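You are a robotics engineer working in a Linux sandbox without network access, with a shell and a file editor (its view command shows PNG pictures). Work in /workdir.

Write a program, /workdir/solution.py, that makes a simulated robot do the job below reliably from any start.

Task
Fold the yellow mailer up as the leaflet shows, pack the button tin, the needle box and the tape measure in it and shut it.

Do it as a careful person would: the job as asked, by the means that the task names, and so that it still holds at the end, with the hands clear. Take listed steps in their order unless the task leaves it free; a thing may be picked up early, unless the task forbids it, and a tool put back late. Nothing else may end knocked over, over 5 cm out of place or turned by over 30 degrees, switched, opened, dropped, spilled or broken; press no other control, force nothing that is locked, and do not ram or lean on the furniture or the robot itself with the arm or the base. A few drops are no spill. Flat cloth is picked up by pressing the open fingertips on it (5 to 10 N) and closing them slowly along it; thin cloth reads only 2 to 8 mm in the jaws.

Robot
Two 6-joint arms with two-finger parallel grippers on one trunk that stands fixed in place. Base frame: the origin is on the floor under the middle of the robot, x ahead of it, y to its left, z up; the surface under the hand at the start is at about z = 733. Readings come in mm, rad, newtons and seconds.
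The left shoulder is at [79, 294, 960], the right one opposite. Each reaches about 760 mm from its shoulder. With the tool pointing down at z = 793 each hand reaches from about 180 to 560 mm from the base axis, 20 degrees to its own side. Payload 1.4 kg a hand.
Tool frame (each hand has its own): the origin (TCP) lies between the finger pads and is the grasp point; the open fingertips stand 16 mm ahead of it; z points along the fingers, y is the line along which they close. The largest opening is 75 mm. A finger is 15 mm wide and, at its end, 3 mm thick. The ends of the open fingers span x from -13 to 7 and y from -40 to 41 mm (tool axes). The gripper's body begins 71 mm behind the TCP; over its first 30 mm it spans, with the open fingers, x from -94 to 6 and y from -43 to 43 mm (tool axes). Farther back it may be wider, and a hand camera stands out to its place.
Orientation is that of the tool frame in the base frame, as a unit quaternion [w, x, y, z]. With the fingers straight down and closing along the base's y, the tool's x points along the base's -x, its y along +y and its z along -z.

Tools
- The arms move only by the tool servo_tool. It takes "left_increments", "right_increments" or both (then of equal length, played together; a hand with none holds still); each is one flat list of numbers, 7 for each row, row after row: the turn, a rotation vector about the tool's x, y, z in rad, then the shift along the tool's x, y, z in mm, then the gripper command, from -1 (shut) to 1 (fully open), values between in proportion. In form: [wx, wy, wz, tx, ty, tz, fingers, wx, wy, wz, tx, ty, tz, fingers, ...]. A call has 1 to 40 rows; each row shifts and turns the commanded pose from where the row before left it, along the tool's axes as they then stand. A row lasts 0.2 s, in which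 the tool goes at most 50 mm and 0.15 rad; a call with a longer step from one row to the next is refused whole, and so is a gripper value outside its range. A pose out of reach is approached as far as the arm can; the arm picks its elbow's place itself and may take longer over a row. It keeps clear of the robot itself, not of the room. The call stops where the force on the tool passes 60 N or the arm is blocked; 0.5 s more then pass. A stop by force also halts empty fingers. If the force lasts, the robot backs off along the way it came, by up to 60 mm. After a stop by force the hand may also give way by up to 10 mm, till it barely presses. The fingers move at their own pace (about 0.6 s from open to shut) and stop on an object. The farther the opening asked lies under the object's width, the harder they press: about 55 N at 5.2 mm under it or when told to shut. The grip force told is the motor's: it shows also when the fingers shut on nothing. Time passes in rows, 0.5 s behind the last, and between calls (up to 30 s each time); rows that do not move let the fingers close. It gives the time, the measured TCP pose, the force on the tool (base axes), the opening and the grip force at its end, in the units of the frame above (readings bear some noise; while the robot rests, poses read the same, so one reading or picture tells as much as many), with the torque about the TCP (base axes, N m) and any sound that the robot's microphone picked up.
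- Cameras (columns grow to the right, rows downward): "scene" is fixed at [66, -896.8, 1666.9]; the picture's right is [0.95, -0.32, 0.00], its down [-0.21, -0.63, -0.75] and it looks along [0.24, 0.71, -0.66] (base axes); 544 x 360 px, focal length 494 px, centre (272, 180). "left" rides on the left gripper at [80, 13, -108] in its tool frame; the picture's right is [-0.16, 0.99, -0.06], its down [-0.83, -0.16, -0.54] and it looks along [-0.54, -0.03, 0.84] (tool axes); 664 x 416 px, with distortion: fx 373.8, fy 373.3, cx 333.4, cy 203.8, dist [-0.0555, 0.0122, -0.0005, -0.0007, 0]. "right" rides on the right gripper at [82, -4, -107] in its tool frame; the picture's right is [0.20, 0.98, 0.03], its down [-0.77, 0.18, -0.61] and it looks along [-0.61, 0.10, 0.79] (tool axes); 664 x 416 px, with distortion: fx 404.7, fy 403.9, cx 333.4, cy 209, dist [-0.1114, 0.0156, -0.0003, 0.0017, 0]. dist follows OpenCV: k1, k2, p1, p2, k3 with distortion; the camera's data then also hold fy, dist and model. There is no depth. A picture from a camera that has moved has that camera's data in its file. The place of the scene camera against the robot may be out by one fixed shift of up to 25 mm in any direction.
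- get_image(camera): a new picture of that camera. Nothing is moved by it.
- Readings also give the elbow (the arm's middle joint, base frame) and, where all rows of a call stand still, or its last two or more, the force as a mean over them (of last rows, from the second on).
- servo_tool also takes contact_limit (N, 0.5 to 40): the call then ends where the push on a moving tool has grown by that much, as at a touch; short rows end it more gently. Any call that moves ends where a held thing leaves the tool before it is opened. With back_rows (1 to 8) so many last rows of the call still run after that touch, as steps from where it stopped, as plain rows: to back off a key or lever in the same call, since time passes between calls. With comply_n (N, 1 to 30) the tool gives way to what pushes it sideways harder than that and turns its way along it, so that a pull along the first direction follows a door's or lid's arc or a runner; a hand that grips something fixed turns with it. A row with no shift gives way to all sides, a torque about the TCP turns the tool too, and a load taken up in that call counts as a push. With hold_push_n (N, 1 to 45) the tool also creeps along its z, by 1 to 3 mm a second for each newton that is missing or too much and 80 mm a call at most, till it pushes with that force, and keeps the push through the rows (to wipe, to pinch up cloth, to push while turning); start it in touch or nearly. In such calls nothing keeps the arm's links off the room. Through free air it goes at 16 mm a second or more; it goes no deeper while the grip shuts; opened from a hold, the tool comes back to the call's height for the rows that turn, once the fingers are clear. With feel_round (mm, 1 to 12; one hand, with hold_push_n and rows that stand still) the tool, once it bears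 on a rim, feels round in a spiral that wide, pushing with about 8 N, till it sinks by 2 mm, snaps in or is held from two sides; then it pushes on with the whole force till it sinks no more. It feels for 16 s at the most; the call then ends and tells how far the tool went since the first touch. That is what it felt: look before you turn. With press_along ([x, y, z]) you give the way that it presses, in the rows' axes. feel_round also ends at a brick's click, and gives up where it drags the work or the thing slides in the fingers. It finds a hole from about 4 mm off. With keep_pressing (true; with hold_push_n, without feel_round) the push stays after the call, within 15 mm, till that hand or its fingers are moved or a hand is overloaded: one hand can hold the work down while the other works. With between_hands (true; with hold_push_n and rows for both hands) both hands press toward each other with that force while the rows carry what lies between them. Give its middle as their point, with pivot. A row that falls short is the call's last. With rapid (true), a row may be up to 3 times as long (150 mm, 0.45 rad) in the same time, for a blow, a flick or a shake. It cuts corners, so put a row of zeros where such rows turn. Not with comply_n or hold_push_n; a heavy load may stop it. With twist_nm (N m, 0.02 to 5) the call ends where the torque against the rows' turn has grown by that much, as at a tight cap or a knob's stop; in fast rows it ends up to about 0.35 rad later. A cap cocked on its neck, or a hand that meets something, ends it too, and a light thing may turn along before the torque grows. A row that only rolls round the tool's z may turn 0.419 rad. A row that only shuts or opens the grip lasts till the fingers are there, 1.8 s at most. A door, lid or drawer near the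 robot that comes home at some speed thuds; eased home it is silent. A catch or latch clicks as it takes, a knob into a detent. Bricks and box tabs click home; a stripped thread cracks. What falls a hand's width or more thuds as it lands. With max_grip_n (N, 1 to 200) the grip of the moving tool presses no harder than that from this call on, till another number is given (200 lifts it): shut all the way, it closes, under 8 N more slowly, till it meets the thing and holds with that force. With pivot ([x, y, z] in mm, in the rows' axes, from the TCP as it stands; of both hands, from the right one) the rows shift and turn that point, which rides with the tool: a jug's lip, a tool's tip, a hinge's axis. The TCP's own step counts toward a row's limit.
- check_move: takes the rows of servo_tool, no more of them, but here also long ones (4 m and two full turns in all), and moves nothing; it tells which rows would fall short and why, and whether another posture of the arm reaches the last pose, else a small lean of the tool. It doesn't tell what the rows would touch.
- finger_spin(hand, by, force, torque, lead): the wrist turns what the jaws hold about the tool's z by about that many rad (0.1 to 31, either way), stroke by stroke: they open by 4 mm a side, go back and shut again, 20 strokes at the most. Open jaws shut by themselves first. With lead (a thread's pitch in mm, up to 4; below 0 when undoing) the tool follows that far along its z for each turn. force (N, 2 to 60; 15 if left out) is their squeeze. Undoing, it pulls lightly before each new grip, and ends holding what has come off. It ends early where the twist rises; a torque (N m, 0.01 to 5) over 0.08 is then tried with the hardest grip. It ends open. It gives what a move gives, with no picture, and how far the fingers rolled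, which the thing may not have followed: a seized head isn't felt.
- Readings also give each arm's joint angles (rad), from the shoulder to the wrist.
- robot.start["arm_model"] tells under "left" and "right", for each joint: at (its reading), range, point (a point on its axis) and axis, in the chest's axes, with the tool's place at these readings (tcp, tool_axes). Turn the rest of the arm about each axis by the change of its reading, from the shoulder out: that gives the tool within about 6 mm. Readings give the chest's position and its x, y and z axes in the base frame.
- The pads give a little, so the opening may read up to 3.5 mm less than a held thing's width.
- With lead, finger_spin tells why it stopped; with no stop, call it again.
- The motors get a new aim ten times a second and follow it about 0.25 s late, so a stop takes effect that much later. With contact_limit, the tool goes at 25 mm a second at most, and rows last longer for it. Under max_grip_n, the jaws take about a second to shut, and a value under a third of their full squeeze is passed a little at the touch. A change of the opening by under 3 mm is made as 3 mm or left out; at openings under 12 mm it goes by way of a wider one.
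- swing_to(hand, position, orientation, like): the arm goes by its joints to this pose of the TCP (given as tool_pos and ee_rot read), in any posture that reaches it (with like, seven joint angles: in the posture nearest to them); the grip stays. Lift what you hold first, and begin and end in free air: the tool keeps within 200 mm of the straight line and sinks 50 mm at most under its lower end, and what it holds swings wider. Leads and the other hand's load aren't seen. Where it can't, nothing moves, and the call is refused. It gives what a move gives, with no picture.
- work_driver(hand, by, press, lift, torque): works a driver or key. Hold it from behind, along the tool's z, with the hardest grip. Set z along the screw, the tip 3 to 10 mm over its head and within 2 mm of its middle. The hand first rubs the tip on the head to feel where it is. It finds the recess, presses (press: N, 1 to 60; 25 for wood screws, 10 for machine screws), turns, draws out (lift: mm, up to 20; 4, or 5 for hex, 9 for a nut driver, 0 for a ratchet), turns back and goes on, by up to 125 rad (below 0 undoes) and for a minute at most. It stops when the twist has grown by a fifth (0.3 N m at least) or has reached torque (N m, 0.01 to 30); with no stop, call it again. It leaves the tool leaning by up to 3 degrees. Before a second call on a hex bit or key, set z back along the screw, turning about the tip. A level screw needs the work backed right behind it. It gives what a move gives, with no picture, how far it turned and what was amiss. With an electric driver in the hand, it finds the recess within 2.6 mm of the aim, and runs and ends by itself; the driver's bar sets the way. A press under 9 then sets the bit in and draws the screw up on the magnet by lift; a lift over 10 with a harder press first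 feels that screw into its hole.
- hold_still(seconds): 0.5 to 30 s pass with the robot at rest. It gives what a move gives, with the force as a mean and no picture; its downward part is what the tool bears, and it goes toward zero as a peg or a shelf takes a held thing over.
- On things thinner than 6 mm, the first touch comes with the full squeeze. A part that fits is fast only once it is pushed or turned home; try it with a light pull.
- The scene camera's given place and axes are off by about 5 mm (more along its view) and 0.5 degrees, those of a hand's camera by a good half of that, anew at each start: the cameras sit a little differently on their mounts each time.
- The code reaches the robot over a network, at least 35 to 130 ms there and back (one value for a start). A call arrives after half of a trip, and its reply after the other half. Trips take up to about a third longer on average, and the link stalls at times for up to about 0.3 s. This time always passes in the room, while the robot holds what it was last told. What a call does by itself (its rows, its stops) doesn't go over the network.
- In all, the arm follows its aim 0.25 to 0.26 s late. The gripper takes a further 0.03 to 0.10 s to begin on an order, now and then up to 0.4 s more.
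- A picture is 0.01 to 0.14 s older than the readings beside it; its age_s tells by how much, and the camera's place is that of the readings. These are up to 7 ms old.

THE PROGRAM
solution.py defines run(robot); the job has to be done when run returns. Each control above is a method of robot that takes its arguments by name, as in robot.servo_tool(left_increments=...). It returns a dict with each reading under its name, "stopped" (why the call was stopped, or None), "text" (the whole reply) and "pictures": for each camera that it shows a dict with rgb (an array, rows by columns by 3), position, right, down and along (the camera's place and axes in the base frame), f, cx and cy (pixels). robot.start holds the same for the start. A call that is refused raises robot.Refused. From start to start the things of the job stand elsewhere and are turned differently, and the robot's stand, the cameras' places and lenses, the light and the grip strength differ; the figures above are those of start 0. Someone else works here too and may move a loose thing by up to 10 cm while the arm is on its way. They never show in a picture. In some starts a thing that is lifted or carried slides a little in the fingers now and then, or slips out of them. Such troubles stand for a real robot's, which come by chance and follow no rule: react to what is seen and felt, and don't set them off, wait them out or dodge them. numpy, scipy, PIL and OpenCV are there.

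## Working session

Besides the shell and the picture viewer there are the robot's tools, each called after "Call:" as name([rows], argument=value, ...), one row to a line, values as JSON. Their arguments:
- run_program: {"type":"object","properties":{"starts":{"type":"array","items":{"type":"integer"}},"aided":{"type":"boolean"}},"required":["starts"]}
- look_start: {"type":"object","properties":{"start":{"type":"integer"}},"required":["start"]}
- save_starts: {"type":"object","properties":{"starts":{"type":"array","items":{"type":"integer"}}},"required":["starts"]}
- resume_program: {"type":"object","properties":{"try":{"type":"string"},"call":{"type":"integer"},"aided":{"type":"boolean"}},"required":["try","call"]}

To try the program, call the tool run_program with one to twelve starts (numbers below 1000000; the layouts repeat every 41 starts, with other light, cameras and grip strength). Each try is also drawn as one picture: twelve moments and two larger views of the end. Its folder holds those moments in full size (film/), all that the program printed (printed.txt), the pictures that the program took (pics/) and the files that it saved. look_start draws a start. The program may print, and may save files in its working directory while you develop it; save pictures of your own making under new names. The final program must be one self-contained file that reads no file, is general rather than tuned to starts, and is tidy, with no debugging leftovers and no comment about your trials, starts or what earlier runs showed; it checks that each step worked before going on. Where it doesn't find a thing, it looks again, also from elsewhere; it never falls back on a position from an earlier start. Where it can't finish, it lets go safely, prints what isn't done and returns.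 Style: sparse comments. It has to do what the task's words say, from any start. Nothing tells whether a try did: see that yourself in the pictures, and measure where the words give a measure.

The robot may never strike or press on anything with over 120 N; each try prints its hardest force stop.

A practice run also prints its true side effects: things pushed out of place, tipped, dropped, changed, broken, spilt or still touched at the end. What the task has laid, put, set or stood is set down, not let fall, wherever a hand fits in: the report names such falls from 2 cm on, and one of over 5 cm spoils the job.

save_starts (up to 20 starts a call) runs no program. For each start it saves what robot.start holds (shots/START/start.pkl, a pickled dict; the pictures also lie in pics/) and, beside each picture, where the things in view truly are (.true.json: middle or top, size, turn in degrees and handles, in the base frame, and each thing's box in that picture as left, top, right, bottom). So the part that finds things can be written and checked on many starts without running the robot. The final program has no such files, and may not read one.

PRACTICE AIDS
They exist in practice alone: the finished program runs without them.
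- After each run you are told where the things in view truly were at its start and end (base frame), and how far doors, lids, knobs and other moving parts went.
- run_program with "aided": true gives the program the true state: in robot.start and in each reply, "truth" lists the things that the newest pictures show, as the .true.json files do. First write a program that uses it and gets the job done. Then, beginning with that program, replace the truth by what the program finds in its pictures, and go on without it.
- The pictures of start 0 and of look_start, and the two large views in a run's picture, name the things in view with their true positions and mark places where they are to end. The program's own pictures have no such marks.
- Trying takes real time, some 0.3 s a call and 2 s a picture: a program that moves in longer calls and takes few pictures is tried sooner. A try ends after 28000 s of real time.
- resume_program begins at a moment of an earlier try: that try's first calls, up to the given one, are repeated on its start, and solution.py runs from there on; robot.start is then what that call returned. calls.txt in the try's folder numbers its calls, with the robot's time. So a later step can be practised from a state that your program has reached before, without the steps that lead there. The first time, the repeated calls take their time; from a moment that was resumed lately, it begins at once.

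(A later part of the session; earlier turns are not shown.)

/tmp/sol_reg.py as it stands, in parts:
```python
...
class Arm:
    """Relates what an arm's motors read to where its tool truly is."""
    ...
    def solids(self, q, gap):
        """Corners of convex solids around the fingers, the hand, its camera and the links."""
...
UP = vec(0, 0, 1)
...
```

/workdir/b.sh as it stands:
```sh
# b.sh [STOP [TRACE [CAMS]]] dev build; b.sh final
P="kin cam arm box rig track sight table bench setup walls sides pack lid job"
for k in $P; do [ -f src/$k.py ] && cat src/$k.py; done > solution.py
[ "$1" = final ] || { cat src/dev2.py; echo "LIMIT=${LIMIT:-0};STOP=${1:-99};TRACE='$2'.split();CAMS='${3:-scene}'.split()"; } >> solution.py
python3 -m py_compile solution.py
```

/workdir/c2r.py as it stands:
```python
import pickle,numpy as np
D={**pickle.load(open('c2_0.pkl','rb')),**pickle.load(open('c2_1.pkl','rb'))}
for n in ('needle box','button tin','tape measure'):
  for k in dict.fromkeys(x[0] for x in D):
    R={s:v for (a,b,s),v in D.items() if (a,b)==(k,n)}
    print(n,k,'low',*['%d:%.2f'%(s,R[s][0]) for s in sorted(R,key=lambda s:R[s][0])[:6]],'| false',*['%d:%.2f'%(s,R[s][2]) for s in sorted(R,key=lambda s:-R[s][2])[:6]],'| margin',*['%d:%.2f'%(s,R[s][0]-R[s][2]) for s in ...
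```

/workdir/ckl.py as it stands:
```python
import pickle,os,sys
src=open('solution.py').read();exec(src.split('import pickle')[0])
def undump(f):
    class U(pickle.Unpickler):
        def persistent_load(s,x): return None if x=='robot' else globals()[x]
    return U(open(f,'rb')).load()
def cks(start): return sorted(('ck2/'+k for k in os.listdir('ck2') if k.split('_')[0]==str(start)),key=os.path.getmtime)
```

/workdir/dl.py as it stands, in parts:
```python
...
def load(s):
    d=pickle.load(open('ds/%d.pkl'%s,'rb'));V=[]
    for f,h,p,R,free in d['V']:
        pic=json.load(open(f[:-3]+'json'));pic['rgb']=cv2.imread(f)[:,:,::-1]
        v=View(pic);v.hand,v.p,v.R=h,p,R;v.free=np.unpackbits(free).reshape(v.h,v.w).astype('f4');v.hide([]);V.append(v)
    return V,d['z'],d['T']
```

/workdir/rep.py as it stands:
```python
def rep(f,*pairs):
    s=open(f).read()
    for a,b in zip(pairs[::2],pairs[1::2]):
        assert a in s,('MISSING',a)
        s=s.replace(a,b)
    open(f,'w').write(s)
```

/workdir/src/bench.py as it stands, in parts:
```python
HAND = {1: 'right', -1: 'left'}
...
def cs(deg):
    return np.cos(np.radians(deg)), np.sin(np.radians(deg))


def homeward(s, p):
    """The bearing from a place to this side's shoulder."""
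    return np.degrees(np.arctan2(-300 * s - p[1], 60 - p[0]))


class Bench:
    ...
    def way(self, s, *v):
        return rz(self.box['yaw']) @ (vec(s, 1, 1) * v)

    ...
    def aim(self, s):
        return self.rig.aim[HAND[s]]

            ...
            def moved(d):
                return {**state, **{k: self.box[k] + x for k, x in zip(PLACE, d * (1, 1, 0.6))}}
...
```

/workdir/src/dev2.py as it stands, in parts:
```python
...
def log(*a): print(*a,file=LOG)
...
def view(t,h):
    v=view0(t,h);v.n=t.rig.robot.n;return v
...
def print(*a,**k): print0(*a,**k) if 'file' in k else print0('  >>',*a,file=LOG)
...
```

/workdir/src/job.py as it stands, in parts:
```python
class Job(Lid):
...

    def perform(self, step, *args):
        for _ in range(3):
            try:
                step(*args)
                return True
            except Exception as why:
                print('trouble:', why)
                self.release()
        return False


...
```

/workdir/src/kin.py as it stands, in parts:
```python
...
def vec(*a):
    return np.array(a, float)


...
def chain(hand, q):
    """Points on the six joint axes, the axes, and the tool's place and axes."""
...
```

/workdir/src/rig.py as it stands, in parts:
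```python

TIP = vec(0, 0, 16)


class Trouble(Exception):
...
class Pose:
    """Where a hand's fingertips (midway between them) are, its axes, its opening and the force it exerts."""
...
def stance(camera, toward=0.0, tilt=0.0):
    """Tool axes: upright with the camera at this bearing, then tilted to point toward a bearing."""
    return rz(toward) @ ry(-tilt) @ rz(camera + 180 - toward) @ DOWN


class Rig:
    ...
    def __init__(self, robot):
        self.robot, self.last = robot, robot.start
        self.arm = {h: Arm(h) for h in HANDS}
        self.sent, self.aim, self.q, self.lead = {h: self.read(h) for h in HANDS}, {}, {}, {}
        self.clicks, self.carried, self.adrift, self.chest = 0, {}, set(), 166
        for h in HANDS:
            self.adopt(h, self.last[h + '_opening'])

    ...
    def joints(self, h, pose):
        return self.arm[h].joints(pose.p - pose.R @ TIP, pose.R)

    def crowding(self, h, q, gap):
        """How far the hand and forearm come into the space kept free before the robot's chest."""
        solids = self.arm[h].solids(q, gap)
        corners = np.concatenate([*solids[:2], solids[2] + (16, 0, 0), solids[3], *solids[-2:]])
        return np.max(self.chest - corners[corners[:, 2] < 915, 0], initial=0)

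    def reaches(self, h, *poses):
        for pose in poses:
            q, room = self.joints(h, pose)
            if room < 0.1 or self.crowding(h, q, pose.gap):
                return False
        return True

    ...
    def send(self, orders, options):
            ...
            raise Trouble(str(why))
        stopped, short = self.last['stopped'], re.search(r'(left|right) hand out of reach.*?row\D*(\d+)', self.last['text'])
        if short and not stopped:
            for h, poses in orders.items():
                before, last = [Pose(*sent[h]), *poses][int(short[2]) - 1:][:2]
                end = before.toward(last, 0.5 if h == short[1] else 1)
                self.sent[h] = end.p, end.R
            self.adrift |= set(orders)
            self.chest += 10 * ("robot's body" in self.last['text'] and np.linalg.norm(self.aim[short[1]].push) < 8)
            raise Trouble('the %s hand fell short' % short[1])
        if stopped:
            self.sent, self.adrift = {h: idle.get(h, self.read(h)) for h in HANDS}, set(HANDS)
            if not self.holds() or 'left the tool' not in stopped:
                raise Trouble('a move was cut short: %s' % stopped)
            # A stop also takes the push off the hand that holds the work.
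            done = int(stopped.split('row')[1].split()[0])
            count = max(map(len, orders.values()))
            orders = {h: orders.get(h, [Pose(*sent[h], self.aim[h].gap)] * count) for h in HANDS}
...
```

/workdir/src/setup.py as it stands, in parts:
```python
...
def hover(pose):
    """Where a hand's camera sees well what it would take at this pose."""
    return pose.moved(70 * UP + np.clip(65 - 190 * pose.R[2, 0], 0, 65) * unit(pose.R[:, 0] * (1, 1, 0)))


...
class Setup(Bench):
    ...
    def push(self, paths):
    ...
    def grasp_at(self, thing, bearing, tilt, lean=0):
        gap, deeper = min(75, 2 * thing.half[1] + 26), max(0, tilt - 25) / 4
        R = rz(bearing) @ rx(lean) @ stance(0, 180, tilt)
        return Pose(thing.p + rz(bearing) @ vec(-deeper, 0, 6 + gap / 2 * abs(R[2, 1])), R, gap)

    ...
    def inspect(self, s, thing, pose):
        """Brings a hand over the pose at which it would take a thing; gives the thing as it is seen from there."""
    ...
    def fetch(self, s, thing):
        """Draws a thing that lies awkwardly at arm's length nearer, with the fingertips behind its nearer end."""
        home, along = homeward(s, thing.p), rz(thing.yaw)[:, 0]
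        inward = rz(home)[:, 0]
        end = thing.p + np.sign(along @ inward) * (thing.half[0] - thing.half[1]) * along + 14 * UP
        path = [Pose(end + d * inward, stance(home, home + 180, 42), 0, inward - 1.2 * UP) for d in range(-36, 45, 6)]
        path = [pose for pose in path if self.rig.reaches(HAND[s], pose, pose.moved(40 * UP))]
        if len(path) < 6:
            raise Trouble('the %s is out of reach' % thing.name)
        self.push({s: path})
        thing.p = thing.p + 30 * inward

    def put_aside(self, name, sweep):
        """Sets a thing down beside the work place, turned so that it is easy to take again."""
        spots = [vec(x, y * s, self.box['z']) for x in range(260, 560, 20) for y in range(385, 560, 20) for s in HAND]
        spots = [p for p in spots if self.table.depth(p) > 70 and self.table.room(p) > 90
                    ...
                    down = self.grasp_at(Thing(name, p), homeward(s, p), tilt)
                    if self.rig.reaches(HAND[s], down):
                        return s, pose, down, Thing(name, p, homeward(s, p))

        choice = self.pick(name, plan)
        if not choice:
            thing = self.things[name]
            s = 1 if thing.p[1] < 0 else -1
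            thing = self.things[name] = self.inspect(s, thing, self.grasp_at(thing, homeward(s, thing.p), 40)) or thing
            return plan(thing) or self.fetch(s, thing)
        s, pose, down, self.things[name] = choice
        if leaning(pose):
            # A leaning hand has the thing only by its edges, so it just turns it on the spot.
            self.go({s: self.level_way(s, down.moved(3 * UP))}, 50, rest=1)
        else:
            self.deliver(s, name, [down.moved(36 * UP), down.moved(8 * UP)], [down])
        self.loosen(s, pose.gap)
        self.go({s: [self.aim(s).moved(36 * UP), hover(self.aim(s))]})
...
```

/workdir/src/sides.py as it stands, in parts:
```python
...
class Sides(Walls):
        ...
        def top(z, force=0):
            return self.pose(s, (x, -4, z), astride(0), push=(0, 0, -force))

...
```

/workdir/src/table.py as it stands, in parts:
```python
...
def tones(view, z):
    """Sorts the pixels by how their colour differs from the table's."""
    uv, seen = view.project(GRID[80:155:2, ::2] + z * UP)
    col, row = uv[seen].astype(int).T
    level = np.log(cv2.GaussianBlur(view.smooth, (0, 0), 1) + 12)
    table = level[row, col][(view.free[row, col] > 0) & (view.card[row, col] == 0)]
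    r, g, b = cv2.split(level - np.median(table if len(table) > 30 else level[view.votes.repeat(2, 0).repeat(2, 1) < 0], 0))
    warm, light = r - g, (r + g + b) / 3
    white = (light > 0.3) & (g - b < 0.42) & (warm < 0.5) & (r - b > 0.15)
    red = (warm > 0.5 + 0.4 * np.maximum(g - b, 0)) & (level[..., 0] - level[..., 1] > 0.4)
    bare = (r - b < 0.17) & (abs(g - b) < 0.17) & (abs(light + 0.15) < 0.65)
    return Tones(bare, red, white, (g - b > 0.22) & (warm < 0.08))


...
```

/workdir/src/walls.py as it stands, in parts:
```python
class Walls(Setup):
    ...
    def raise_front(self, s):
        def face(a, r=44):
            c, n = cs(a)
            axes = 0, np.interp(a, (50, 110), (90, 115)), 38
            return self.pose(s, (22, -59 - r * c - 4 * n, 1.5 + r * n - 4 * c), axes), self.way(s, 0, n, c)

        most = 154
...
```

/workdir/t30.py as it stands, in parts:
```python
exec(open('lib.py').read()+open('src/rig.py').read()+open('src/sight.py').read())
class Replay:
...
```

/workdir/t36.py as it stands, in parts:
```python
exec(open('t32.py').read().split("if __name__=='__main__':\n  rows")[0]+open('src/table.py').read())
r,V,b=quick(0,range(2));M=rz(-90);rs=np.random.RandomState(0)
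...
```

```bash
cd /workdir && cat src/kin.py | sed -n 1,89p; cat > c3.py <<'E'
from ckl import *
import time
np.set_printoptions(precision=0,suppress=True,linewidth=200)
rows={}
for f in sorted(('ck2/'+k for k in os.listdir('ck2')),key=os.path.getmtime)[-900:]:
    j,i,d=undump(f)
    if i!=7: continue
    s=1;a=max(8,j.box['front']-25);c,n=cs(a)
    pose=j.pose(s,(22,-59-62*c-4*n,1.5+62*n-4*c),(0,90,38));o=[]
    for P in (pose.moved(90*UP),pose.moved(45*UP),pose):
        q=j.rig.joints('right',P)[0];S=Arm('right').solids(q,0)
        o+=[min(S[k][:,0]) for k in (2,-1)]
    rows[f.split('/')[1].split('_')[0]]=[j.box['x'],j.box['y'],j.box['yaw'],j.box['z'],*o,*chain('right',q)[0][3],*chain('right',q)[0][4]]
for k in sorted(rows,key=lambda k:rows[k][9])[:14]: print(k,np.array(rows[k]))
print(len(rows))
E
python3 c3.py; sed -n '/^CK 5 /,/^CK 6 /p' runs/153_start46/log.txt | cut -c1-160; head -3 runs/153_start46/log.txt
```

```text
"""Folds the yellow mailer, packs the button tin, the needle box and the tape measure in it, and shuts it."""
import copy
import re
from collections import namedtuple
from contextlib import suppress

import cv2
import numpy as np
from scipy.optimize import least_squares
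from scipy.spatial.transform import Rotation as Rot

HANDS = ('left', 'right')
SIDE = {'left': 1.0, 'right': -1.0}
DOWN = np.diag([-1.0, 1.0, -1.0])
LOW = np.array([-2.583, -1.536, 0.035, -1.536, 0.035, -2.059])
HIGH = np.array([3.019, 2.059, 3.054, 1.536, 3.107, 2.059])
FLANGE = np.array([[0.0, 0, 1], [0, 1, 0], [-1, 0, 0]])
FORE, FORE_LEAN = np.hypot(245, 60), np.arctan2(60, 245)


def vec(*a):
    return np.array(a, float)


def unit(v):
    return np.asarray(v, float) / np.linalg.norm(v)


def rx(deg):
    c, s = np.cos(np.radians(deg)), np.sin(np.radians(deg))
    return np.array([[1, 0, 0], [0, c, -s], [0, s, c]])


def ry(deg):
    c, s = np.cos(np.radians(deg)), np.sin(np.radians(deg))
    return np.array([[c, 0, s], [0, 1, 0], [-s, 0, c]])


def rz(deg):
    c, s = np.cos(np.radians(deg)), np.sin(np.radians(deg))
    return np.array([[c, -s, 0], [s, c, 0], [0, 0, 1]])


def turn(w):
    return cv2.Rodrigues(np.asarray(w, float))[0]


def turn_of(R):
    return Rot.from_matrix(R).as_rotvec()


def from_quat(q):
    return Rot.from_quat([q[1], q[2], q[3], q[0]]).as_matrix()


def chain(hand, q):
    """Points on the six joint axes, the axes, and the tool's place and axes."""
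    s, d = SIDE[hand], np.degrees(q)
    R0 = rz(-s * d[0])
    p0 = vec(60, 300 * s, 960)
    p1 = p0 + 20 * R0[:, 0]
    R1 = R0 @ ry(d[1])
    p2 = p1 + 264 * R1[:, 2]
    R2 = R1 @ ry(d[2] - 90)
    p3 = p2 + R2 @ vec(245, 0, 60)
    R3 = R2 @ ry(d[3])
    p4 = p3 + 74 * R3[:, 0]
    R4 = R3 @ rz(s * (d[4] - 90))
    R = R4 @ rx(-s * d[5]) @ FLANGE
    axes = [vec(0, 0, -s), R0[:, 1], R0[:, 1], R0[:, 1], s * R3[:, 2], -s * R4[:, 0]]
    return np.array([p0, p1, p2, p3, p4, p4]), np.array(axes), p4 + R @ vec(44, 0, 166.3), R


def solve_arm(hand, p, R):
    """Joint angles for a tool pose, and the room (rad) left to the nearest limit."""
    s = SIDE[hand]
    w = p - R @ vec(44, 0, 166.3) - vec(60, 300 * s, 960)
    yaw = np.arctan2(w[1], w[0])
    L = rz(-np.degrees(yaw)) @ R
    side, pitch = np.arcsin(np.clip(L[1, 2], -1, 1)), np.arctan2(-L[2, 2], L[0, 2])
    X = (ry(np.degrees(pitch)) @ rz(np.degrees(side))).T @ L @ FLANGE.T
    r, z = np.hypot(w[0], w[1]) - 20 - 74 * np.cos(pitch), w[2] + 74 * np.sin(pitch)
    span = np.hypot(r, z)
    bend = np.arccos(np.clip((span ** 2 - 264 ** 2 - FORE ** 2) / (2 * 264 * FORE), -1, 1))
    q1 = np.arctan2(r, z) - np.arctan2(FORE * np.sin(bend), 264 + FORE * np.cos(bend))
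    q2 = bend + FORE_LEAN
    q = vec(-s * yaw, q1, q2, pitch - q1 - q2 + np.pi / 2, np.pi / 2 + s * side,
            -s * np.arctan2(X[2, 1], X[1, 1]))
    return q, min((q - LOW).min(), (HIGH - q).min(), (264 + FORE - span) / 100)
46 [425.  -3. -88. 721. 172. 138. 171. 138. 171. 137. 177.  -5. 947. 185.  17. 877.]
117 [432.   2. -91. 735. 177. 143. 177. 143. 176. 143. 181.  17. 965. 191.  41. 896.]
84 [433.  -4. -89. 730. 181. 144. 181. 144. 180. 143. 183.   3. 955. 191.  23. 884.]
61 [431.  -3. -90. 730. 180. 145. 179. 144. 178. 144. 182.   5. 958. 192.  28. 888.]
80 [436.   4. -90. 716. 179. 147. 179. 146. 178. 146. 184.   8. 946. 194.  32. 877.]
79 [429.  -7. -89. 727. 182. 147. 181. 146. 181. 146. 182. -13. 955. 194.  14. 887.]
97 [435.  -4. -89. 726. 182. 150. 182. 149. 182. 149. 186.  -7. 955. 197.  18. 886.]
67 [435.   0. -89. 725. 187. 150. 186. 150. 186. 150. 187.   4. 951. 198.  29. 882.]
110 [431.  -7. -89. 719. 184. 151. 184. 151. 183. 150. 189.  -4. 946. 198.  16. 875.]
88 [431.  -2. -89. 718. 185. 153. 185. 153. 184. 152. 190.  -6. 948. 200.  17. 878.]
87 [438.  -6. -89. 722. 188. 153. 187. 153. 187. 152. 190.  -4. 947. 200.  18. 877.]
60 [444.   6. -91. 728. 186. 153. 186. 153. 185. 152. 192.  20. 954. 200.  40. 884.]
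52 [431.  -0. -90. 735. 186. 153. 185. 153. 185. 152. 191.   1. 963. 200.  23. 894.]
57 [437.  -5. -90. 723. 193. 155. 193. 154. 192. 154. 191.  -8. 950. 202.  18. 881.]
42
CK 5 raise_back -1 call 316
 320  457s look_round 733 0.92: f=0~1 b=~44 RbE=89~90 LbE=88~88 box(341,4,-89) err(0,1,0)
 337  486s look_round 743 0.93: b=~41 box(428,-1,-88) err(-1,-1,0)
 355  523s look_round 702 0.87: f=21~21 b=~41 RbE=89~90 LbE=88~88 box(425,-3,-88) err(-1,-1,0)
 357  529s start_front: box(425,-3,-88) err(-1,-1,0)
CK 6 start_front -1 call 357
  50   58s survey: box(389,-252,20) err(0,0,0)
CK 0 survey call 50
  54   tape measure (320,-456,726) seen (323,-459,726,-2) true(325,-462,735,141,0)
```

```bash
cd /workdir && sed -n '1,/^CK 2 /p' runs/153_start65/log.txt | cut -c1-160; echo ...; sed -n '/^CK 11 /,$p' runs/153_start65/log.txt | cut -c1-160; python3 - <<'E'
import glob,json,pickle,numpy as np
D={**pickle.load(open('c1_0.pkl','rb')),**pickle.load(open('c1_1.pkl','rb'))}
R=sorted(((np.hypot(t['p'][0]-60,abs(t['p'][1])-300),s,k,t['p'][:2]) for s,o in D.items() for k,t in o['P'].items()),key=lambda x:-x[0])
print(*['%d %d(%d) %s %s;'%(r[0],r[1],r[1]%41,r[2][:4],r[3]) for r in R[:16]])
E
python3 - <<'E'
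import cv2,glob,numpy as np
fs=sorted(glob.glob('/workdir/runs/153_start65/film/*'));print(fs)
E
```

```text
  50   62s survey: box(477,32,-133) err(0,0,0)
CK 0 survey call 50
  55   tape measure (696,-228,722) seen (704,-228,722,14) true(696,-237,733,133,0)
  59   tape measure (704,-228,722) seen (697,-231,729,20) true(696,-237,733,133,0)
  79   tape measure (412,-387,722) seen (414,-389,722,10) true(401,-389,733,116,0)
  84  112s look_round 647 0.89: box(477,32,-133) err(0,-1,0)
      push right (416,-144,722) (419,-118,722) (457,-149,722) 14 z (0,0,-100) (0,0,-100)
      push left (538,208,723) (535,182,723) (337,149,722) 14 z (12,-2,-99) (0,0,-100)
  96  134s look_round 717 0.88: box(402,0,-90) err(1,-2,0)
  98  135s square_up: box(402,0,-90) err(1,-2,0)
CK 1 square_up call 98
 148  185s study: box(401,0,-90) err(0,0,0)
CK 2 study call 148
...
CK 11 fold_side -1 call 572
      resync right (0,0,1) (0,0,0)
 579  953s look_round 858 0.87: box(407,4,-87) err(3,0,0) r e(-1,4,7) P(0,0,0) g75
 584   button tin (668,256,722) seen (669,250,721,0) true(674,247,736,68,0)
 588   button tin (669,250,721) seen None true(748,300,736,70,0)
 595   button tin (669,250,721) seen None true(748,300,736,70,0)
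 627   button tin (732,308,721) seen (743,304,721,10) true(748,300,736,70,0)
  >> trouble: the button tin is out of reach
 642 1041s look_round 826 0.83: box(407,4,-87) err(2,-1,0)
 647   button tin (743,304,721) seen (742,305,721,10) true(748,300,736,70,0)
  >> trouble: the button tin is out of reach
 662 1071s look_round 802 0.81: box(406,4,-87) err(2,0,0)
 667   button tin (742,305,721) seen (741,305,721,13) true(748,300,736,70,0)
  >> trouble: the button tin is out of reach
FAILED
 681 1098s end: box(406,4,-87) err(2,0,0)
real 1321s
642 28(28) need [648. -40.]; 640 24(24) tape [ 696. -228.]; 640 106(24) tape [ 696. -228.]; 636 65(24) tape [ 692. -228.]; 633 69(28) need [640. -44.]; 630 110(28) need [636. -44.]; 620 13(13) butt [ 680. -280.]; 616 54(13) butt [ 676. -276.]; 610 89(7) butt [ 664. -392.]; 610 7(7) butt [ 664. -392.]; 610 48(7) butt [ 664. -392.]; 609 65(24) butt [668. 256.]; 606 31(31) tape [ 660. -388.]; 606 72(31) tape [ 660. -388.]; 605 106(24) butt [664. 252.]; 604 8(8) tape [ 664. -272.];
['/workdir/runs/153_start65/film/00_0s.png', '/workdir/runs/153_start65/film/01_47s.png', '/workdir/runs/153_start65/film/02_106s.png', '/workdir/runs/153_start65/film/03_161s.png', '/workdir/runs/153_start65/film/04_260s.png', '/workdir/runs/153_start65/film/05_386s.png', '/workdir/runs/153_start65/film/06_574s.png', '/workdir/runs/153_start65/film/07_689s.png', '/workdir/runs/153_start65/film/08_784s.png', '/workdir/runs/153_start65/film/09_887s.png', '/workdir/runs/153_start65/film/10_945s.png', '/workdir/runs/153_start65/film/11_1099s.png']
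```

View /workdir/runs/153_start65/film.png

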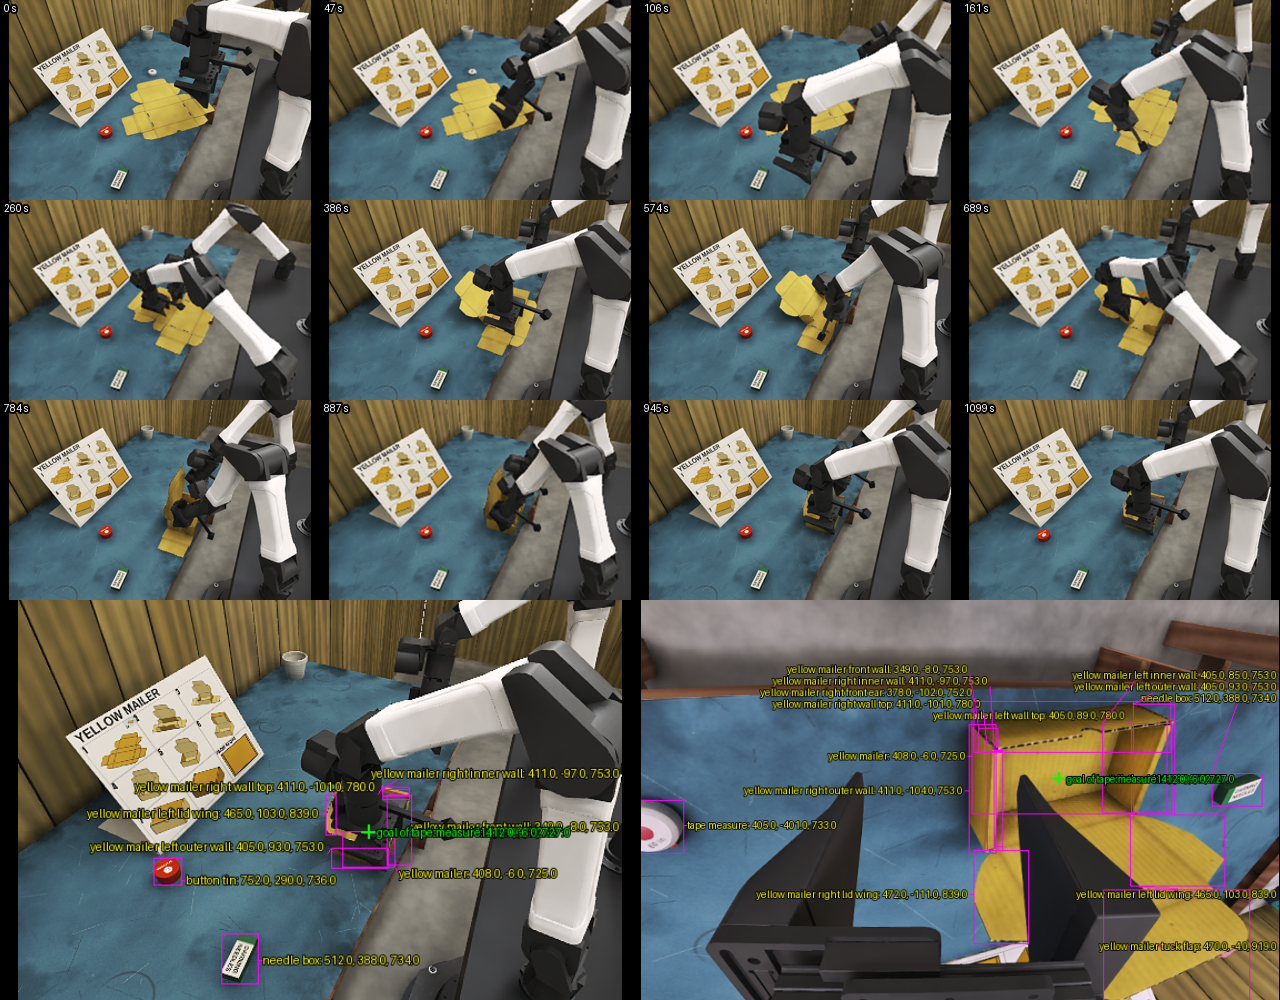

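```bash
cd /workdir && cat > c4.py <<'E'
from ckl import *
np.set_printoptions(precision=0,suppress=True,linewidth=200)
j,i,d=undump(cks(65)[-1]);s=-1;h='left';z=j.box['z'];print(z)
def far(R,gap,height,room):
    best=None
    for x in range(600,860,3):
        P=Pose((x,300,z+height),R,gap);q,r=j.rig.joints(h,P)
        if r>=room: best=x,q
    if not best: return '   -    '
    S=j.rig.arm[h].solids(best[1],gap)
    return '%d(%3d)'%(best[0]-60,min(S[2][:,2].min(),S[3][:,2].min())-z)
for room in(.1,.03):
  for cam in(0,30,60,90,110,-60,-90):
    print(room,cam,*[far(stance(180+cam,0,t),0,10,room) for t in(20,30,35,40,45,50,55,60)])
print('reach by height',[far(stance(180,0,45),0,hh,.03) for hh in (6,14,25,40,60,80)],[far(stance(240,0,50),0,hh,.03) for hh in (6,14,25,40,60,80)])
E
python3 c4.py
```

```text
721.3058782090766
0.1 0 567( 78) 612( 65) 633( 51) 654( 38) 672( 24) 690( 10) 705( -3) 720(-17)
0.1 30 573( 66) 618( 54) 639( 48) 657( 41) 675( 28) 693( 14) 708(  1) 720(-12)
0.1 60 588( 58) 630( 43) 651( 34) 669( 26) 687( 18) 702(  9) 714(  0) 726( -7)
0.1 90 606( 56) 648( 39) 666( 31) 684( 22) 699( 13) 714(  4) 726( -4) 732(-13)
0.1 110 621( 46) 660( 25) 678( 15) 696(  4) 708( -6) 723(-16) 732(-27) 738(-37)
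0.1 -60 588( 58) 630( 43) 651( 34) 669( 26) 687( 18) 702(  9) 714(  0) 726( -7)
0.1 -90 609( 56) 648( 39) 666( 31) 684( 22) 699( 13) 714(  4) 726( -4) 732(-13)
0.03 0 576( 78) 621( 65) 642( 51) 660( 38) 681( 24) 699( 10) 714( -3) 726(-17)
0.03 30 582( 66) 624( 54) 645( 48) 666( 41) 684( 28) 702( 14) 717(  1) 729(-12)
0.03 60 594( 58) 636( 43) 657( 34) 675( 26) 693( 18) 708(  9) 723(  0) 735( -7)
0.03 90 615( 56) 657( 39) 675( 31) 693( 22) 708( 13) 720(  4) 732( -4) 741(-13)
0.03 110 630( 46) 669( 25) 687( 15) 702(  4) 717( -6) 729(-16) 738(-27) 747(-37)
0.03 -60 594( 58) 639( 43) 657( 34) 675( 26) 693( 18) 708(  9) 723(  0) 735( -7)
0.03 -90 615( 56) 657( 39) 675( 31) 693( 22) 708( 13) 720(  4) 732( -4) 741(-13)
reach by height ['681( 20)', '681( 28)', '681( 39)', '681( 54)', '678( 74)', '678( 94)'] ['708(  5)', '708( 13)', '711( 24)', '711( 39)', '711( 59)', '711( 79)']
```

```bash
cd /workdir && python3 - <<'E'
from rep import rep
rep('src/table.py','''    r, g, b = cv2.split(level - np.median(table if len(table) > 30 else level[view.votes.repeat(2, 0).repeat(2, 1) < 0], 0))
    warm, light = r - g, (r + g + b) / 3
    white = (light > 0.3) & (g - b < 0.42) & (warm < 0.5) & (r - b > 0.15)
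''','''    table = np.median(table if len(table) > 30 else level[view.votes.repeat(2, 0).repeat(2, 1) < 0], 0)
    r, g, b = cv2.split(level - table)
    warm, light = r - g, (r + g + b) / 3
    # White stands out less from a table that looks light or grey.
    lighter = np.clip(0.35 * (np.log(255) - table.mean()), 0.08, 0.2)
    paler = np.clip(0.02 + 0.5 * (table[2] - table[0]), 0.11, 0.17)
    white = (light > lighter) & (g - b < 0.42) & (warm < 0.5) & (r - b > paler - 0.02)
''','bare = (r - b < 0.17)','bare = (r - b < paler)')
rep('src/setup.py','''        """Draws a thing that lies awkwardly at arm's length nearer, with the fingertips behind its nearer end."""''',
'''        """Draws a thing that lies at arm's length nearer, with the fingertips behind its nearer end or else on its top."""''',
'''        end = thing.p + np.sign(along @ inward) * (thing.half[0] - thing.half[1]) * along + 14 * UP
        path = [Pose(end + d * inward, stance(home, home + 180, 42), 0, inward - 1.2 * UP) for d in range(-36, 45, 6)]
        path = [pose for pose in path if self.rig.reaches(HAND[s], pose, pose.moved(40 * UP))]
        if len(path) < 6:
            raise Trouble('the %s is out of reach' % thing.name)
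        self.push({s: path})
        thing.p = thing.p + 30 * inward
''','''        end = thing.p + np.sign(along @ inward) * (thing.half[0] - thing.half[1]) * along
        for beyond, tilt in ((36, 42), (30, 42), (6, 42), (6, 48), (6, 54), (0, 56), (-10, 56)):
            z, force = (14, 1.2) if beyond > thing.half[1] else (thing.height + 5, 3)
            path = [Pose(end + (d - beyond) * inward + z * UP, stance(home, home + 180, tilt), 0, inward - force * UP)
                    for d in range(0, 81, 6)]
            if self.rig.reaches(HAND[s], path[0], path[0].moved(40 * UP), path[-1]):
                self.push({s: path})
                thing.p = thing.p + (66 - beyond) * inward
                return
        raise Trouble('the %s is out of reach' % thing.name)
''','''            thing = self.things[name] = self.inspect(s, thing, self.grasp_at(thing, homeward(s, thing.p), 40)) or thing
''','''            near, far = (self.grasp_at(thing, homeward(s, thing.p), tilt) for tilt in (40, 52))
            thing = self.things[name] = self.inspect(s, thing, near if self.rig.reaches(HAND[s], hover(near)) else far) or thing
''')
rep('src/rig.py','TIP = vec(0, 0, 16)\n','TIP = vec(0, 0, 16)\nCHEST = 166\n','set(), 166','set(), CHEST',
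'''            self.chest += 10 * ("robot's body" in self.last['text'] and np.linalg.norm(self.aim[short[1]].push) < 8)
''','''            if "robot's body" in self.last['text'] and np.linalg.norm(self.aim[short[1]].push) < 8:
                self.chest = CHEST + 15
''')
rep('src/job.py','''    def perform(self, step, *args):
''','''    def perform(self, step, *args):
        self.rig.chest = CHEST
''')
rep('src/walls.py','''            axes = 0, np.interp(a, (50, 110), (90, 115)), 38
            return self.pose(s, (22, -59 - r * c - 4 * n, 1.5 + r * n - 4 * c), axes), self.way(s, 0, n, c)
''','''            for tilt in range(38, 26, -1):
                axes = 0, np.interp(a, (50, 110), (90, 115)), tilt
                pose = self.pose(s, (22, -59 - r * c - 4 * n, 1.5 + r * n - 4 * c), axes)
                if self.rig.crowding(HAND[s], self.rig.joints(HAND[s], pose)[0], 0) < 14:
                    break
            return pose, self.way(s, 0, n, c)
''')
E
grep -n "chest\|crowding" src/sides.py src/lid.py src/pack.py; grep -l "push.*z (.*,-7[34])" runs/1[3-5]*/log.txt
sed -i "s/^VAR=.*/VAR={'new':dl.tones}/" c2.py; (OMP_NUM_THREADS=1 python3 c2.py 0 & OMP_NUM_THREADS=1 python3 c2.py 1; wait); python3 c2r.py; LIMIT=300 sh b.sh -1 push; cat src/sides.py src/lid.py
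```

```text
needle box new low 40:0.72 39:0.79 56:0.83 59:0.84 57:0.86 23:0.86 | false 32:0.71 4:0.68 86:0.67 34:0.65 75:0.64 45:0.61 | margin 39:0.22 86:0.33 56:0.34 40:0.35 | off [24, 40, 89, 100, 107, 25, 59, 64, 66, 110]
button tin new low 18:0.59 59:0.60 100:0.61 49:0.67 48:0.68 90:0.68 | false 45:0.30 87:0.27 7:0.27 36:0.27 86:0.26 37:0.26 | margin 18:0.36 59:0.37 100:0.40 48:0.44 | off []
tape measure new low 24:0.65 15:0.65 107:0.75 33:0.75 26:0.78 106:0.79 | false 30:0.70 57:0.56 5:0.55 65:0.54 41:0.52 106:0.50 | margin 24:0.17 30:0.20 106:0.29 65:0.31 | off []


ROLL = ' outer', ' top', ' inner'


def rolled(wall, curl, r):
    """A point on the outside of the right inner wall, and that wall's axes."""
    R, t = fold({'right outer': wall, 'right top': 0.8 * curl, 'right inner': 0.2 * curl})['right inner']
    return R @ vec(160.1 + r, -3, -1.5) + t, R


def astride(tilt):
    """Tool axes with the pads along the right wall, pointing in by this tilt and leaning away from the lid."""
    return ry(tilt) @ stance(-90, 90, 27)


class Sides(Walls):
    """Rolls the side walls over the ears and locks their tabs in the slots."""

    def braced(self, s, force):
        return self.aim(s).moved(push=self.way(s, -force, 0, -16))

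    def prop_back(self, s):
        """Holds the mailer down by a back ear, with the back wall just short of upright to keep the lid clear."""
        self.park(s)
        self.look(HAND, {'back': (20, 95)})
        pinch, hinge, goal = self.take_ear(s, 25, 27, max(self.box['back'] - 41, -9)), (0, 59, 1.5), 88
        self.go({s: [self.swung(pinch, hinge, rx(a), (0, 0, -min(2 + a / 3, 9)))
                     for a in np.linspace(0, goal - self.box['back'], 8)]}, 50)
        self.box['back'] = goal
        for _ in range(7):
            # Leaning any farther would put the hand's camera on the table.
            room = 55 - np.degrees(np.arccos(-self.aim(s).R[2, 2]))
            self.go({s: self.swung(self.aim(s), hinge, rx(min(goal - self.box['back'], room)), (0, 0, -16))}, rest=2)
            self.look([-s], {'back': (80, 92.5)})
            if abs(self.box['back'] - goal) < 0.8:
                break

    def clamp_side(self, s):
        def pinch(z, gap, force=0):
            return self.pose(s, (95, 0.45 * (25 - z), z), (-90, 90, 26), gap, push=(0, 0, -force))

        self.go({s: [pinch(85, 36), pinch(25, 36)]})
        if not 5 < self.grip(s) < 14:
            raise Trouble('the side wall is not in the fingers')
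        self.go({s: pinch(25, 0, 16)})

    def raise_side(self, s, by_front):
        """Lifts the wall by its edge on the lower finger, and starts its curl."""
        def under(wall, curl, force=0.0):
            edge, R = rolled(wall, curl, 51.6)
            p = edge - ry(-max(45, wall + curl)) @ vec(16, 3, 0)
            return self.pose(s, p, astride(45), 44, (1, 0, 0), force * R[:, 2])

        wall, holding = self.box[HAND[s] + ' outer'], self.aim(-s)
        start = under(max(10, wall - 8), 0)
        if wall < 20:
            # Tipping the whole blank a little lifts the flat wall's edge over the fingertip.
            tipped = self.swung(holding, (-98 * s, 0, 0), ry(-5 * s), (0, 0, -10))
            self.go({-s: tipped.moved(3 * UP) if by_front else tipped})
        self.go({s: [start.moved(self.way(s, 30, 0, 70)), start.moved(self.way(s, 30, 0, 0)), start]})
        self.go({s: under(max(14, wall), 8, 0.5), -s: holding}, 50)
        self.go({s: [under(a, 18 + a / 11, 1 + a / 110) for a in np.linspace(max(25, wall), 90, 5)]}, 70)
        self.go({s: [under(90, 50, 3), under(90, 80, 3.6)], -s: self.braced(-s, 2)}, 50)
        self.rig.wait(5)
        self.go({s: [under(90, 50, 1), under(75, 32), under(55, 26), under(55, 26).moved(self.way(s, 45, 0, 35))],
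                 -s: holding}, 70)
        self.box.update({HAND[s] + part: a for part, a in zip(ROLL, (52, 42, 3))})

    def roll_side(self, s):
        """The upper finger rolls the inner wall over while the lower one keeps the outer wall upright."""
        def upper(wall, curl, force=0.0):
            return self.pose(s, rolled(wall, curl, 13)[0] + 2 * UP, astride(52), 38, (-1, 0, 0), (-force, 0, 0))

        def lower(z, tilt, gap):
            return self.pose(s, (100, -3, z), astride(tilt), gap, (1, 0, 0), (-tilt / 20, 0, 0))

        wall, top, inner = (self.box[HAND[s] + part] for part in ROLL)
        curl = np.clip(top + inner, 50, 80)
        start = upper(wall - 12, curl)
        self.go({s: [start.moved(self.way(s, 35, 0, 75)), start.moved(self.way(s, 35, 0, 15)), start]})
        self.go({s: [upper(a, curl, a / 36) for a in np.linspace(wall, 90, 4)],
                 -s: [self.braced(-s, force) for force in (0, 1, 2)]}, 50)
        way = [upper(90, a, 2.5) for a in np.arange(curl + 15, 80, 15)] + [lower(*step) for step in (
            (31, 52, 36), (28, 49, 35), (25, 42, 35), (22, 33, 35), (19, 22, 34), (16, 11, 32), (12, 0, 30))]
        self.rig.bear(HAND[s], [(pose, -UP) for pose in way], 4, 12, 40)
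        down = self.at(s).p[2] < way[-1].p[2] + 10
        self.go({s: self.at(s).moved(gap=30), -s: self.braced(-s, 0)}, 40)
        if not down:
            self.grip(s, 50)
            self.go({s: upper(60, 30).moved(gap=50)}, 60)
        return down

    def lock_side(self, s):
        """Closes the doubled wall in small steps, so that its tabs come to rest over their slots and drop in."""
        def pinch(gap, tilt=0):
            return self.pose(s, (95 + 0.4 * tilt, -3, 11), astride(-tilt), gap, push=(0, 0, -0.8 * tilt))

        clicks = self.rig.clicks
        self.go({s: pinch(30)}, 40, rest=1)
        for gap in np.arange(12.5, 8, -0.7):
            self.grip(s, gap + 4)
            self.grip(s, gap)
            if self.rig.clicks > clicks:
                break
        else:
            # Jaws that open while they are twisted against the wall lever the tabs down.
            self.go({s: pinch(0)}, rest=10)
            self.go({s: pinch(0, 10)}, rest=3)
            self.go({s: pinch(12.6, 10)}, rest=15, max_grip_n=4.5)
            self.grip(s, 26)
            self.go({s: pinch(26)})
        self.let_go(s, 35)

    def seat_side(self, s):
        """Presses on the wall's top; fingertips that slide off it try again nearer to its other edge."""
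        def top(z, force=0):
            return self.pose(s, (x, -4, z), astride(0), push=(0, 0, -force))

        x = 93.5
        for _ in range(4):
            self.go({s: [top(75), top(63)]})
            self.rig.settle(HAND[s])
            with suppress(Trouble):
                self.go({s: [top(59, force) for force in np.repeat((6, 16, 26), (3, 3, 7))]})
            slip = self.at(s).p - top(59).p
            self.go({s: [top(59), top(90)]})
            if slip[2] > -8:
                return
            x -= 3 * np.sign(slip @ self.way(s, 1, 0, 0))

    def fold_side(self, s):
        creases, front = {HAND[s] + part: (0, 90) for part in ROLL}, {'front': (70, 100)}
        ear = HAND[s] + ' front ear'
        if all(self.box[hand + ' outer'] < 25 for hand in HANDS):
            self.ready_back(35)
        self.centre_tray({'back': (20, 95), **front, **({ear: (40, 120)} if self.box[HAND[s] + ' outer'] < 25 else {})})
        if self.box[ear] < 81:
            self.sweep_front_ear(s)
            self.centre_tray({'back': (20, 95), **front})
        by_front = self.box[HAND[-s] + ' outer'] < 80
        if by_front:
            self.clamp_front(-s, 16)
        else:
            self.clamp_side(-s)
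        presses, home = 0, False
        for n in range(12):
            self.look([s], creases)
            wall, *curl = (self.box[name] for name in creases)
            if abs(self.box['yaw'] + 90) > 13:
                raise Trouble('the mailer has swung round')
            if wall > 72 and sum(curl) > 135:
                self.box.update(dict.fromkeys([*creases, HAND[s] + ' back ear', HAND[s] + ' front ear'], 90))
                if home or presses == 5:
                    self.box['back'], self.rig.clicks = 90, 0
                    return self.let_go(-s, 36)
                # The tabs click a little before they are right home. Silent ones stand beside their slots.
                home = self.rig.clicks >= 2
                self.look([s], front)
                if home or presses % 2 == 0:
                    self.seat_side(s)
                else:
                    self.go({s: self.pose(s, (93, -3, 85), astride(0), 34)})
                    self.lock_side(s)
                presses += 1
            elif wall < 25 and n > 1:
                break
            elif wall < 25 or sum(curl) < 12:
                self.raise_side(s, by_front)
            elif by_front:
                self.let_go(-s)
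                self.prop_back(-s)
                by_front = False
            elif self.roll_side(s):
                self.lock_side(s)
                presses = 0
            self.park(s)
        raise Trouble('the %s side wall does not lock' % HAND[s])


BEND = 107
FLAPS = {'lid': (-2, 96), 'tuck': (45, 95)}


def spot(panel, p, lid=0, tuck=0, wing=0):
    R, t = fold({'back': 90, 'lid': lid, 'tuck': tuck, 'right wing': wing})[panel]
    return R @ p + t, R


class Lid(Pack):
    """Folds the lid's wings and tuck in, and shuts it. The tuck's spring against the front wall keeps it shut."""

    def tuck_grip(self, s, tilt, lid, tuck, push=(0, 0, 0), gap=0, out=0):
        p, _ = spot('tuck', vec(58 + 0.77 * out, 248 + 0.64 * out, 0), lid, tuck)
        return self.pose(s, p, rx(lid + tuck) @ stance(0, 180, tilt), gap, push=rx(lid) @ push)

    def take_tuck(self, s, tilt, force):
        flaps = max(0, self.box['lid']), max(0, self.box['tuck'])
        self.go({s: [self.tuck_grip(s, 53, *flaps, gap=40, out=65), self.tuck_grip(s, tilt, *flaps, gap=40)]})
        if not 0.8 < self.grip(s) < 7:
            raise Trouble('the tuck is not in the fingers')
        self.box['lid'] = 0
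        self.go({s: [self.tuck_grip(s, tilt, 0, flaps[1], -push * UP) for push in (0, force)]}, 50)

    def fold_wing(self, s):
        def pinch(a, gap=0, out=0):
            p, _ = spot('right wing', vec(113 + out, 192 + 0.8 * out, 0), wing=a)
            return self.pose(s, p, (-a, 180 - a, 52), gap)

        def astride(x, gap, force=0, z=122):
            return self.pose(s, (x, 65, z), (0, 180, 55), gap, (0, 1, 0), (-force, 0, 0))

        def braced(force):
            return self.aim(-s).moved(push=self.way(s, force, 0, -7))

        wing, squeeze = HAND[s] + ' wing', 27
        self.posts = BESIDE_LID
        self.centre_tray({wing: (0, 120), 'lid': (-2, 40)})
        self.take_tuck(-s, 53, 7)
        for _ in range(4):
            start = self.box[wing]
            if start < 50:
                self.go({s: [pinch(start, 40, 55), pinch(start, 40)]})
                if 0.8 < self.grip(s) < 7:
                    self.go({s: [pinch(a) for a in np.linspace(start, 115, 8)]})
                    self.rig.wait(3)
                    self.go({s: [pinch(a) for a in (100, 85, 70)]})
                    start = 65
                self.let_go(s)
            if start >= 50:
                self.go({s: [astride(150, 40, z=166), astride(118, 39)]})
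                self.go({s: [astride(104, 38, 1), astride(92, 37, 3), astride(55, 35, 3), astride(45, squeeze, 1)],
                         -s: [braced(force) for force in (1, 3, 3, 1)]}, 40)
                self.rig.wait(5)
                self.go({s: [astride(48, 48), astride(55, 70), astride(120, 70), astride(150, 70, z=166)],
                         -s: braced(0)}, 70)
            self.park(s)
            self.look([s], {wing: (0, 120)})
            if self.box[wing] > 81:
                return self.let_go(-s)
            if self.box[wing] > 68:
                squeeze = max(14, squeeze - (88 - self.box[wing]))
        raise Trouble('the %s does not stay in' % wing)

    def crease_tuck(self, s):
        """The hand cannot turn far enough by itself, so the mailer rocks back a little for the rest."""
        def twist(a, force):
            lean = rx(-max(0, 0.55 * (a - 58)))
            self.go({s: self.swung(self.tuck_grip(s, 32, 0, a), (0, 60, 0), lean, lean @ (0, force, -4)),
                     -s: self.swung(self.on_front(-s), (0, 60, 0), lean, lean @ (0, -force, 0))}, 50)

        for _ in range(4):
            self.centre_tray({'lid': (-2, 40), 'tuck': (0, 90)})
            if self.box['tuck'] > 48:
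                return
            self.take_tuck(s, 32, 2)
            self.clamp_front(-s, 0)
            for a in np.linspace(self.box['tuck'] + 15, 98, 7):
                twist(a, 1.4 + a / 150)
            self.rig.wait(8)
            twist(80, 1.3)
            twist(57, 0)
            self.let_go(s)
            self.let_go(-s)
            self.box['tuck'] = 55
        raise Trouble('the tuck does not stay folded')

    def on_ridge(self, s, lid, tuck):
        """One fingertip on the tuck and the other on the lid, astride the crease between them."""
        p = spot('tuck', vec(0, 261, -1.5), lid, tuck)[0]
        _, y, z = spot('lid', vec(0, 193, -1.5), lid)[0] - p
        lean = rx(np.clip(np.degrees(np.arctan2(z, y)), 0, 30))
        return self.pose(s, p + 2 * UP, lean @ stance(0, 180, 35), min(np.hypot(y, z), 46), (0, -1, 0))

    def on_lid(self, s, lid, lean=0, gap=66, force=0):
        p = spot('lid', vec(0, 193, -1.5), lid)[0]
        return self.pose(s, p + 2 * UP, rx(lean) @ stance(0, 180, 35), gap, (0, 1, 0), (0, 0, -force))

    def behind(self, s, x=0, off=0):
        return self.pose(s, (x, 66.5 + off, 42 + x / 5), (-80, 188, 62))

    def tuck_in(self, s, bend):
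        """This hand bends the tuck in and lowers the lid, while the other backs the mailer."""
        def steer(*stages):
            stages = np.array([(self.box['lid'], self.box['tuck']), *stages])
            steps = [step for a, b in zip(stages, stages[1:])
                     for step in np.linspace(a, b, 2 + int(abs((b - a) / (3, 5)).max()))[1:]]
            self.rig.follow({HAND[s]: [self.on_ridge(s, *step) for step in steps], HAND[-s]: [self.behind(-s)]})
            self.box.update(lid=steps[-1][0], tuck=steps[-1][1])

        self.box['tuck'] = np.clip(self.box['tuck'], 54, 0.57 * bend)
        lid, ajar, entry = max(0, self.box['lid']), max(53, self.box['lid'] + 2), self.behind(-s, 125, 14)
        near = self.on_ridge(s, lid, self.box['tuck'])
        self.go({-s: [*self.rig.detour(HAND[-s], entry), self.behind(-s, 0, 12), self.behind(-s, 0, 1)]})
        self.go({s: [*self.rig.detour(HAND[s], near.moved(self.way(s, 120, 0, 22))), near.moved(22 * UP)]})
        self.go({s: near.moved(5 * UP)}, 60)
        self.rig.settle(*HANDS)
        steer((min(lid + 15, ajar), 78), (np.clip(lid + 28, 40, ajar), 88), (ajar, bend))
        steer((66, bend - 6), (72, bend - 11))
        self.go({s: [self.on_lid(s, 74, 16, 48, 3), self.on_lid(s, 77, 5, force=3)], -s: self.behind(-s)}, 20)
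        self.look(HAND, {'lid': (60, 90), 'tuck': (45, 105)})
        return self.box['tuck'] > 85

    def press_lid(self, s):
        self.go({s: [self.on_lid(s, 88, force=4), self.on_lid(s, 90, force=14)]}, 40, rest=3)
        self.rig.wait(6)
        self.go({s: [self.on_lid(s, 88), self.on_lid(s, 88).moved(50 * UP)]}, 60)
        self.box.update(lid=90, tuck=90)

    def lid_is_down(self):
        """Looks along the top of the mailer from both sides."""
        self.go({s: self.rig.detour(HAND[s], self.pose(s, (125, -25, 85), (0, 180, 50), 75)) for s in HAND})
        self.look(HAND, FLAPS)
        self.park(*HAND)
        return self.box['lid'] > 85.5

    def shut(self, s):
        for n in range(5):
            self.centre_tray(FLAPS)
            if self.box['lid'] > 80 and self.lid_is_down():
                return
            if self.box['lid'] > 66:
                self.go({s: [self.on_lid(s, 66).moved(self.way(s, x, 0, 25)) for x in (120, 0)]})
                self.press_lid(s)
                continue
            # A tuck that is bent farther than it must be loses its spring.
            if self.tuck_in(s, BEND + 4 * n):
                self.press_lid(s)
            else:
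                self.go({s: self.on_lid(s, 77).moved(90 * UP)}, 60)
            self.go({s: self.aim(s).moved(self.way(s, 120, 0, 0)), -s: [self.behind(-s, 0, 12), self.behind(-s, 125, 14)]})
        raise Trouble('the lid does not stay shut')
```

```bash
cd /workdir && LIMIT=1600 sh b.sh 99 seat_side && cp -r src keep/src3
```

```text
(no output)
```

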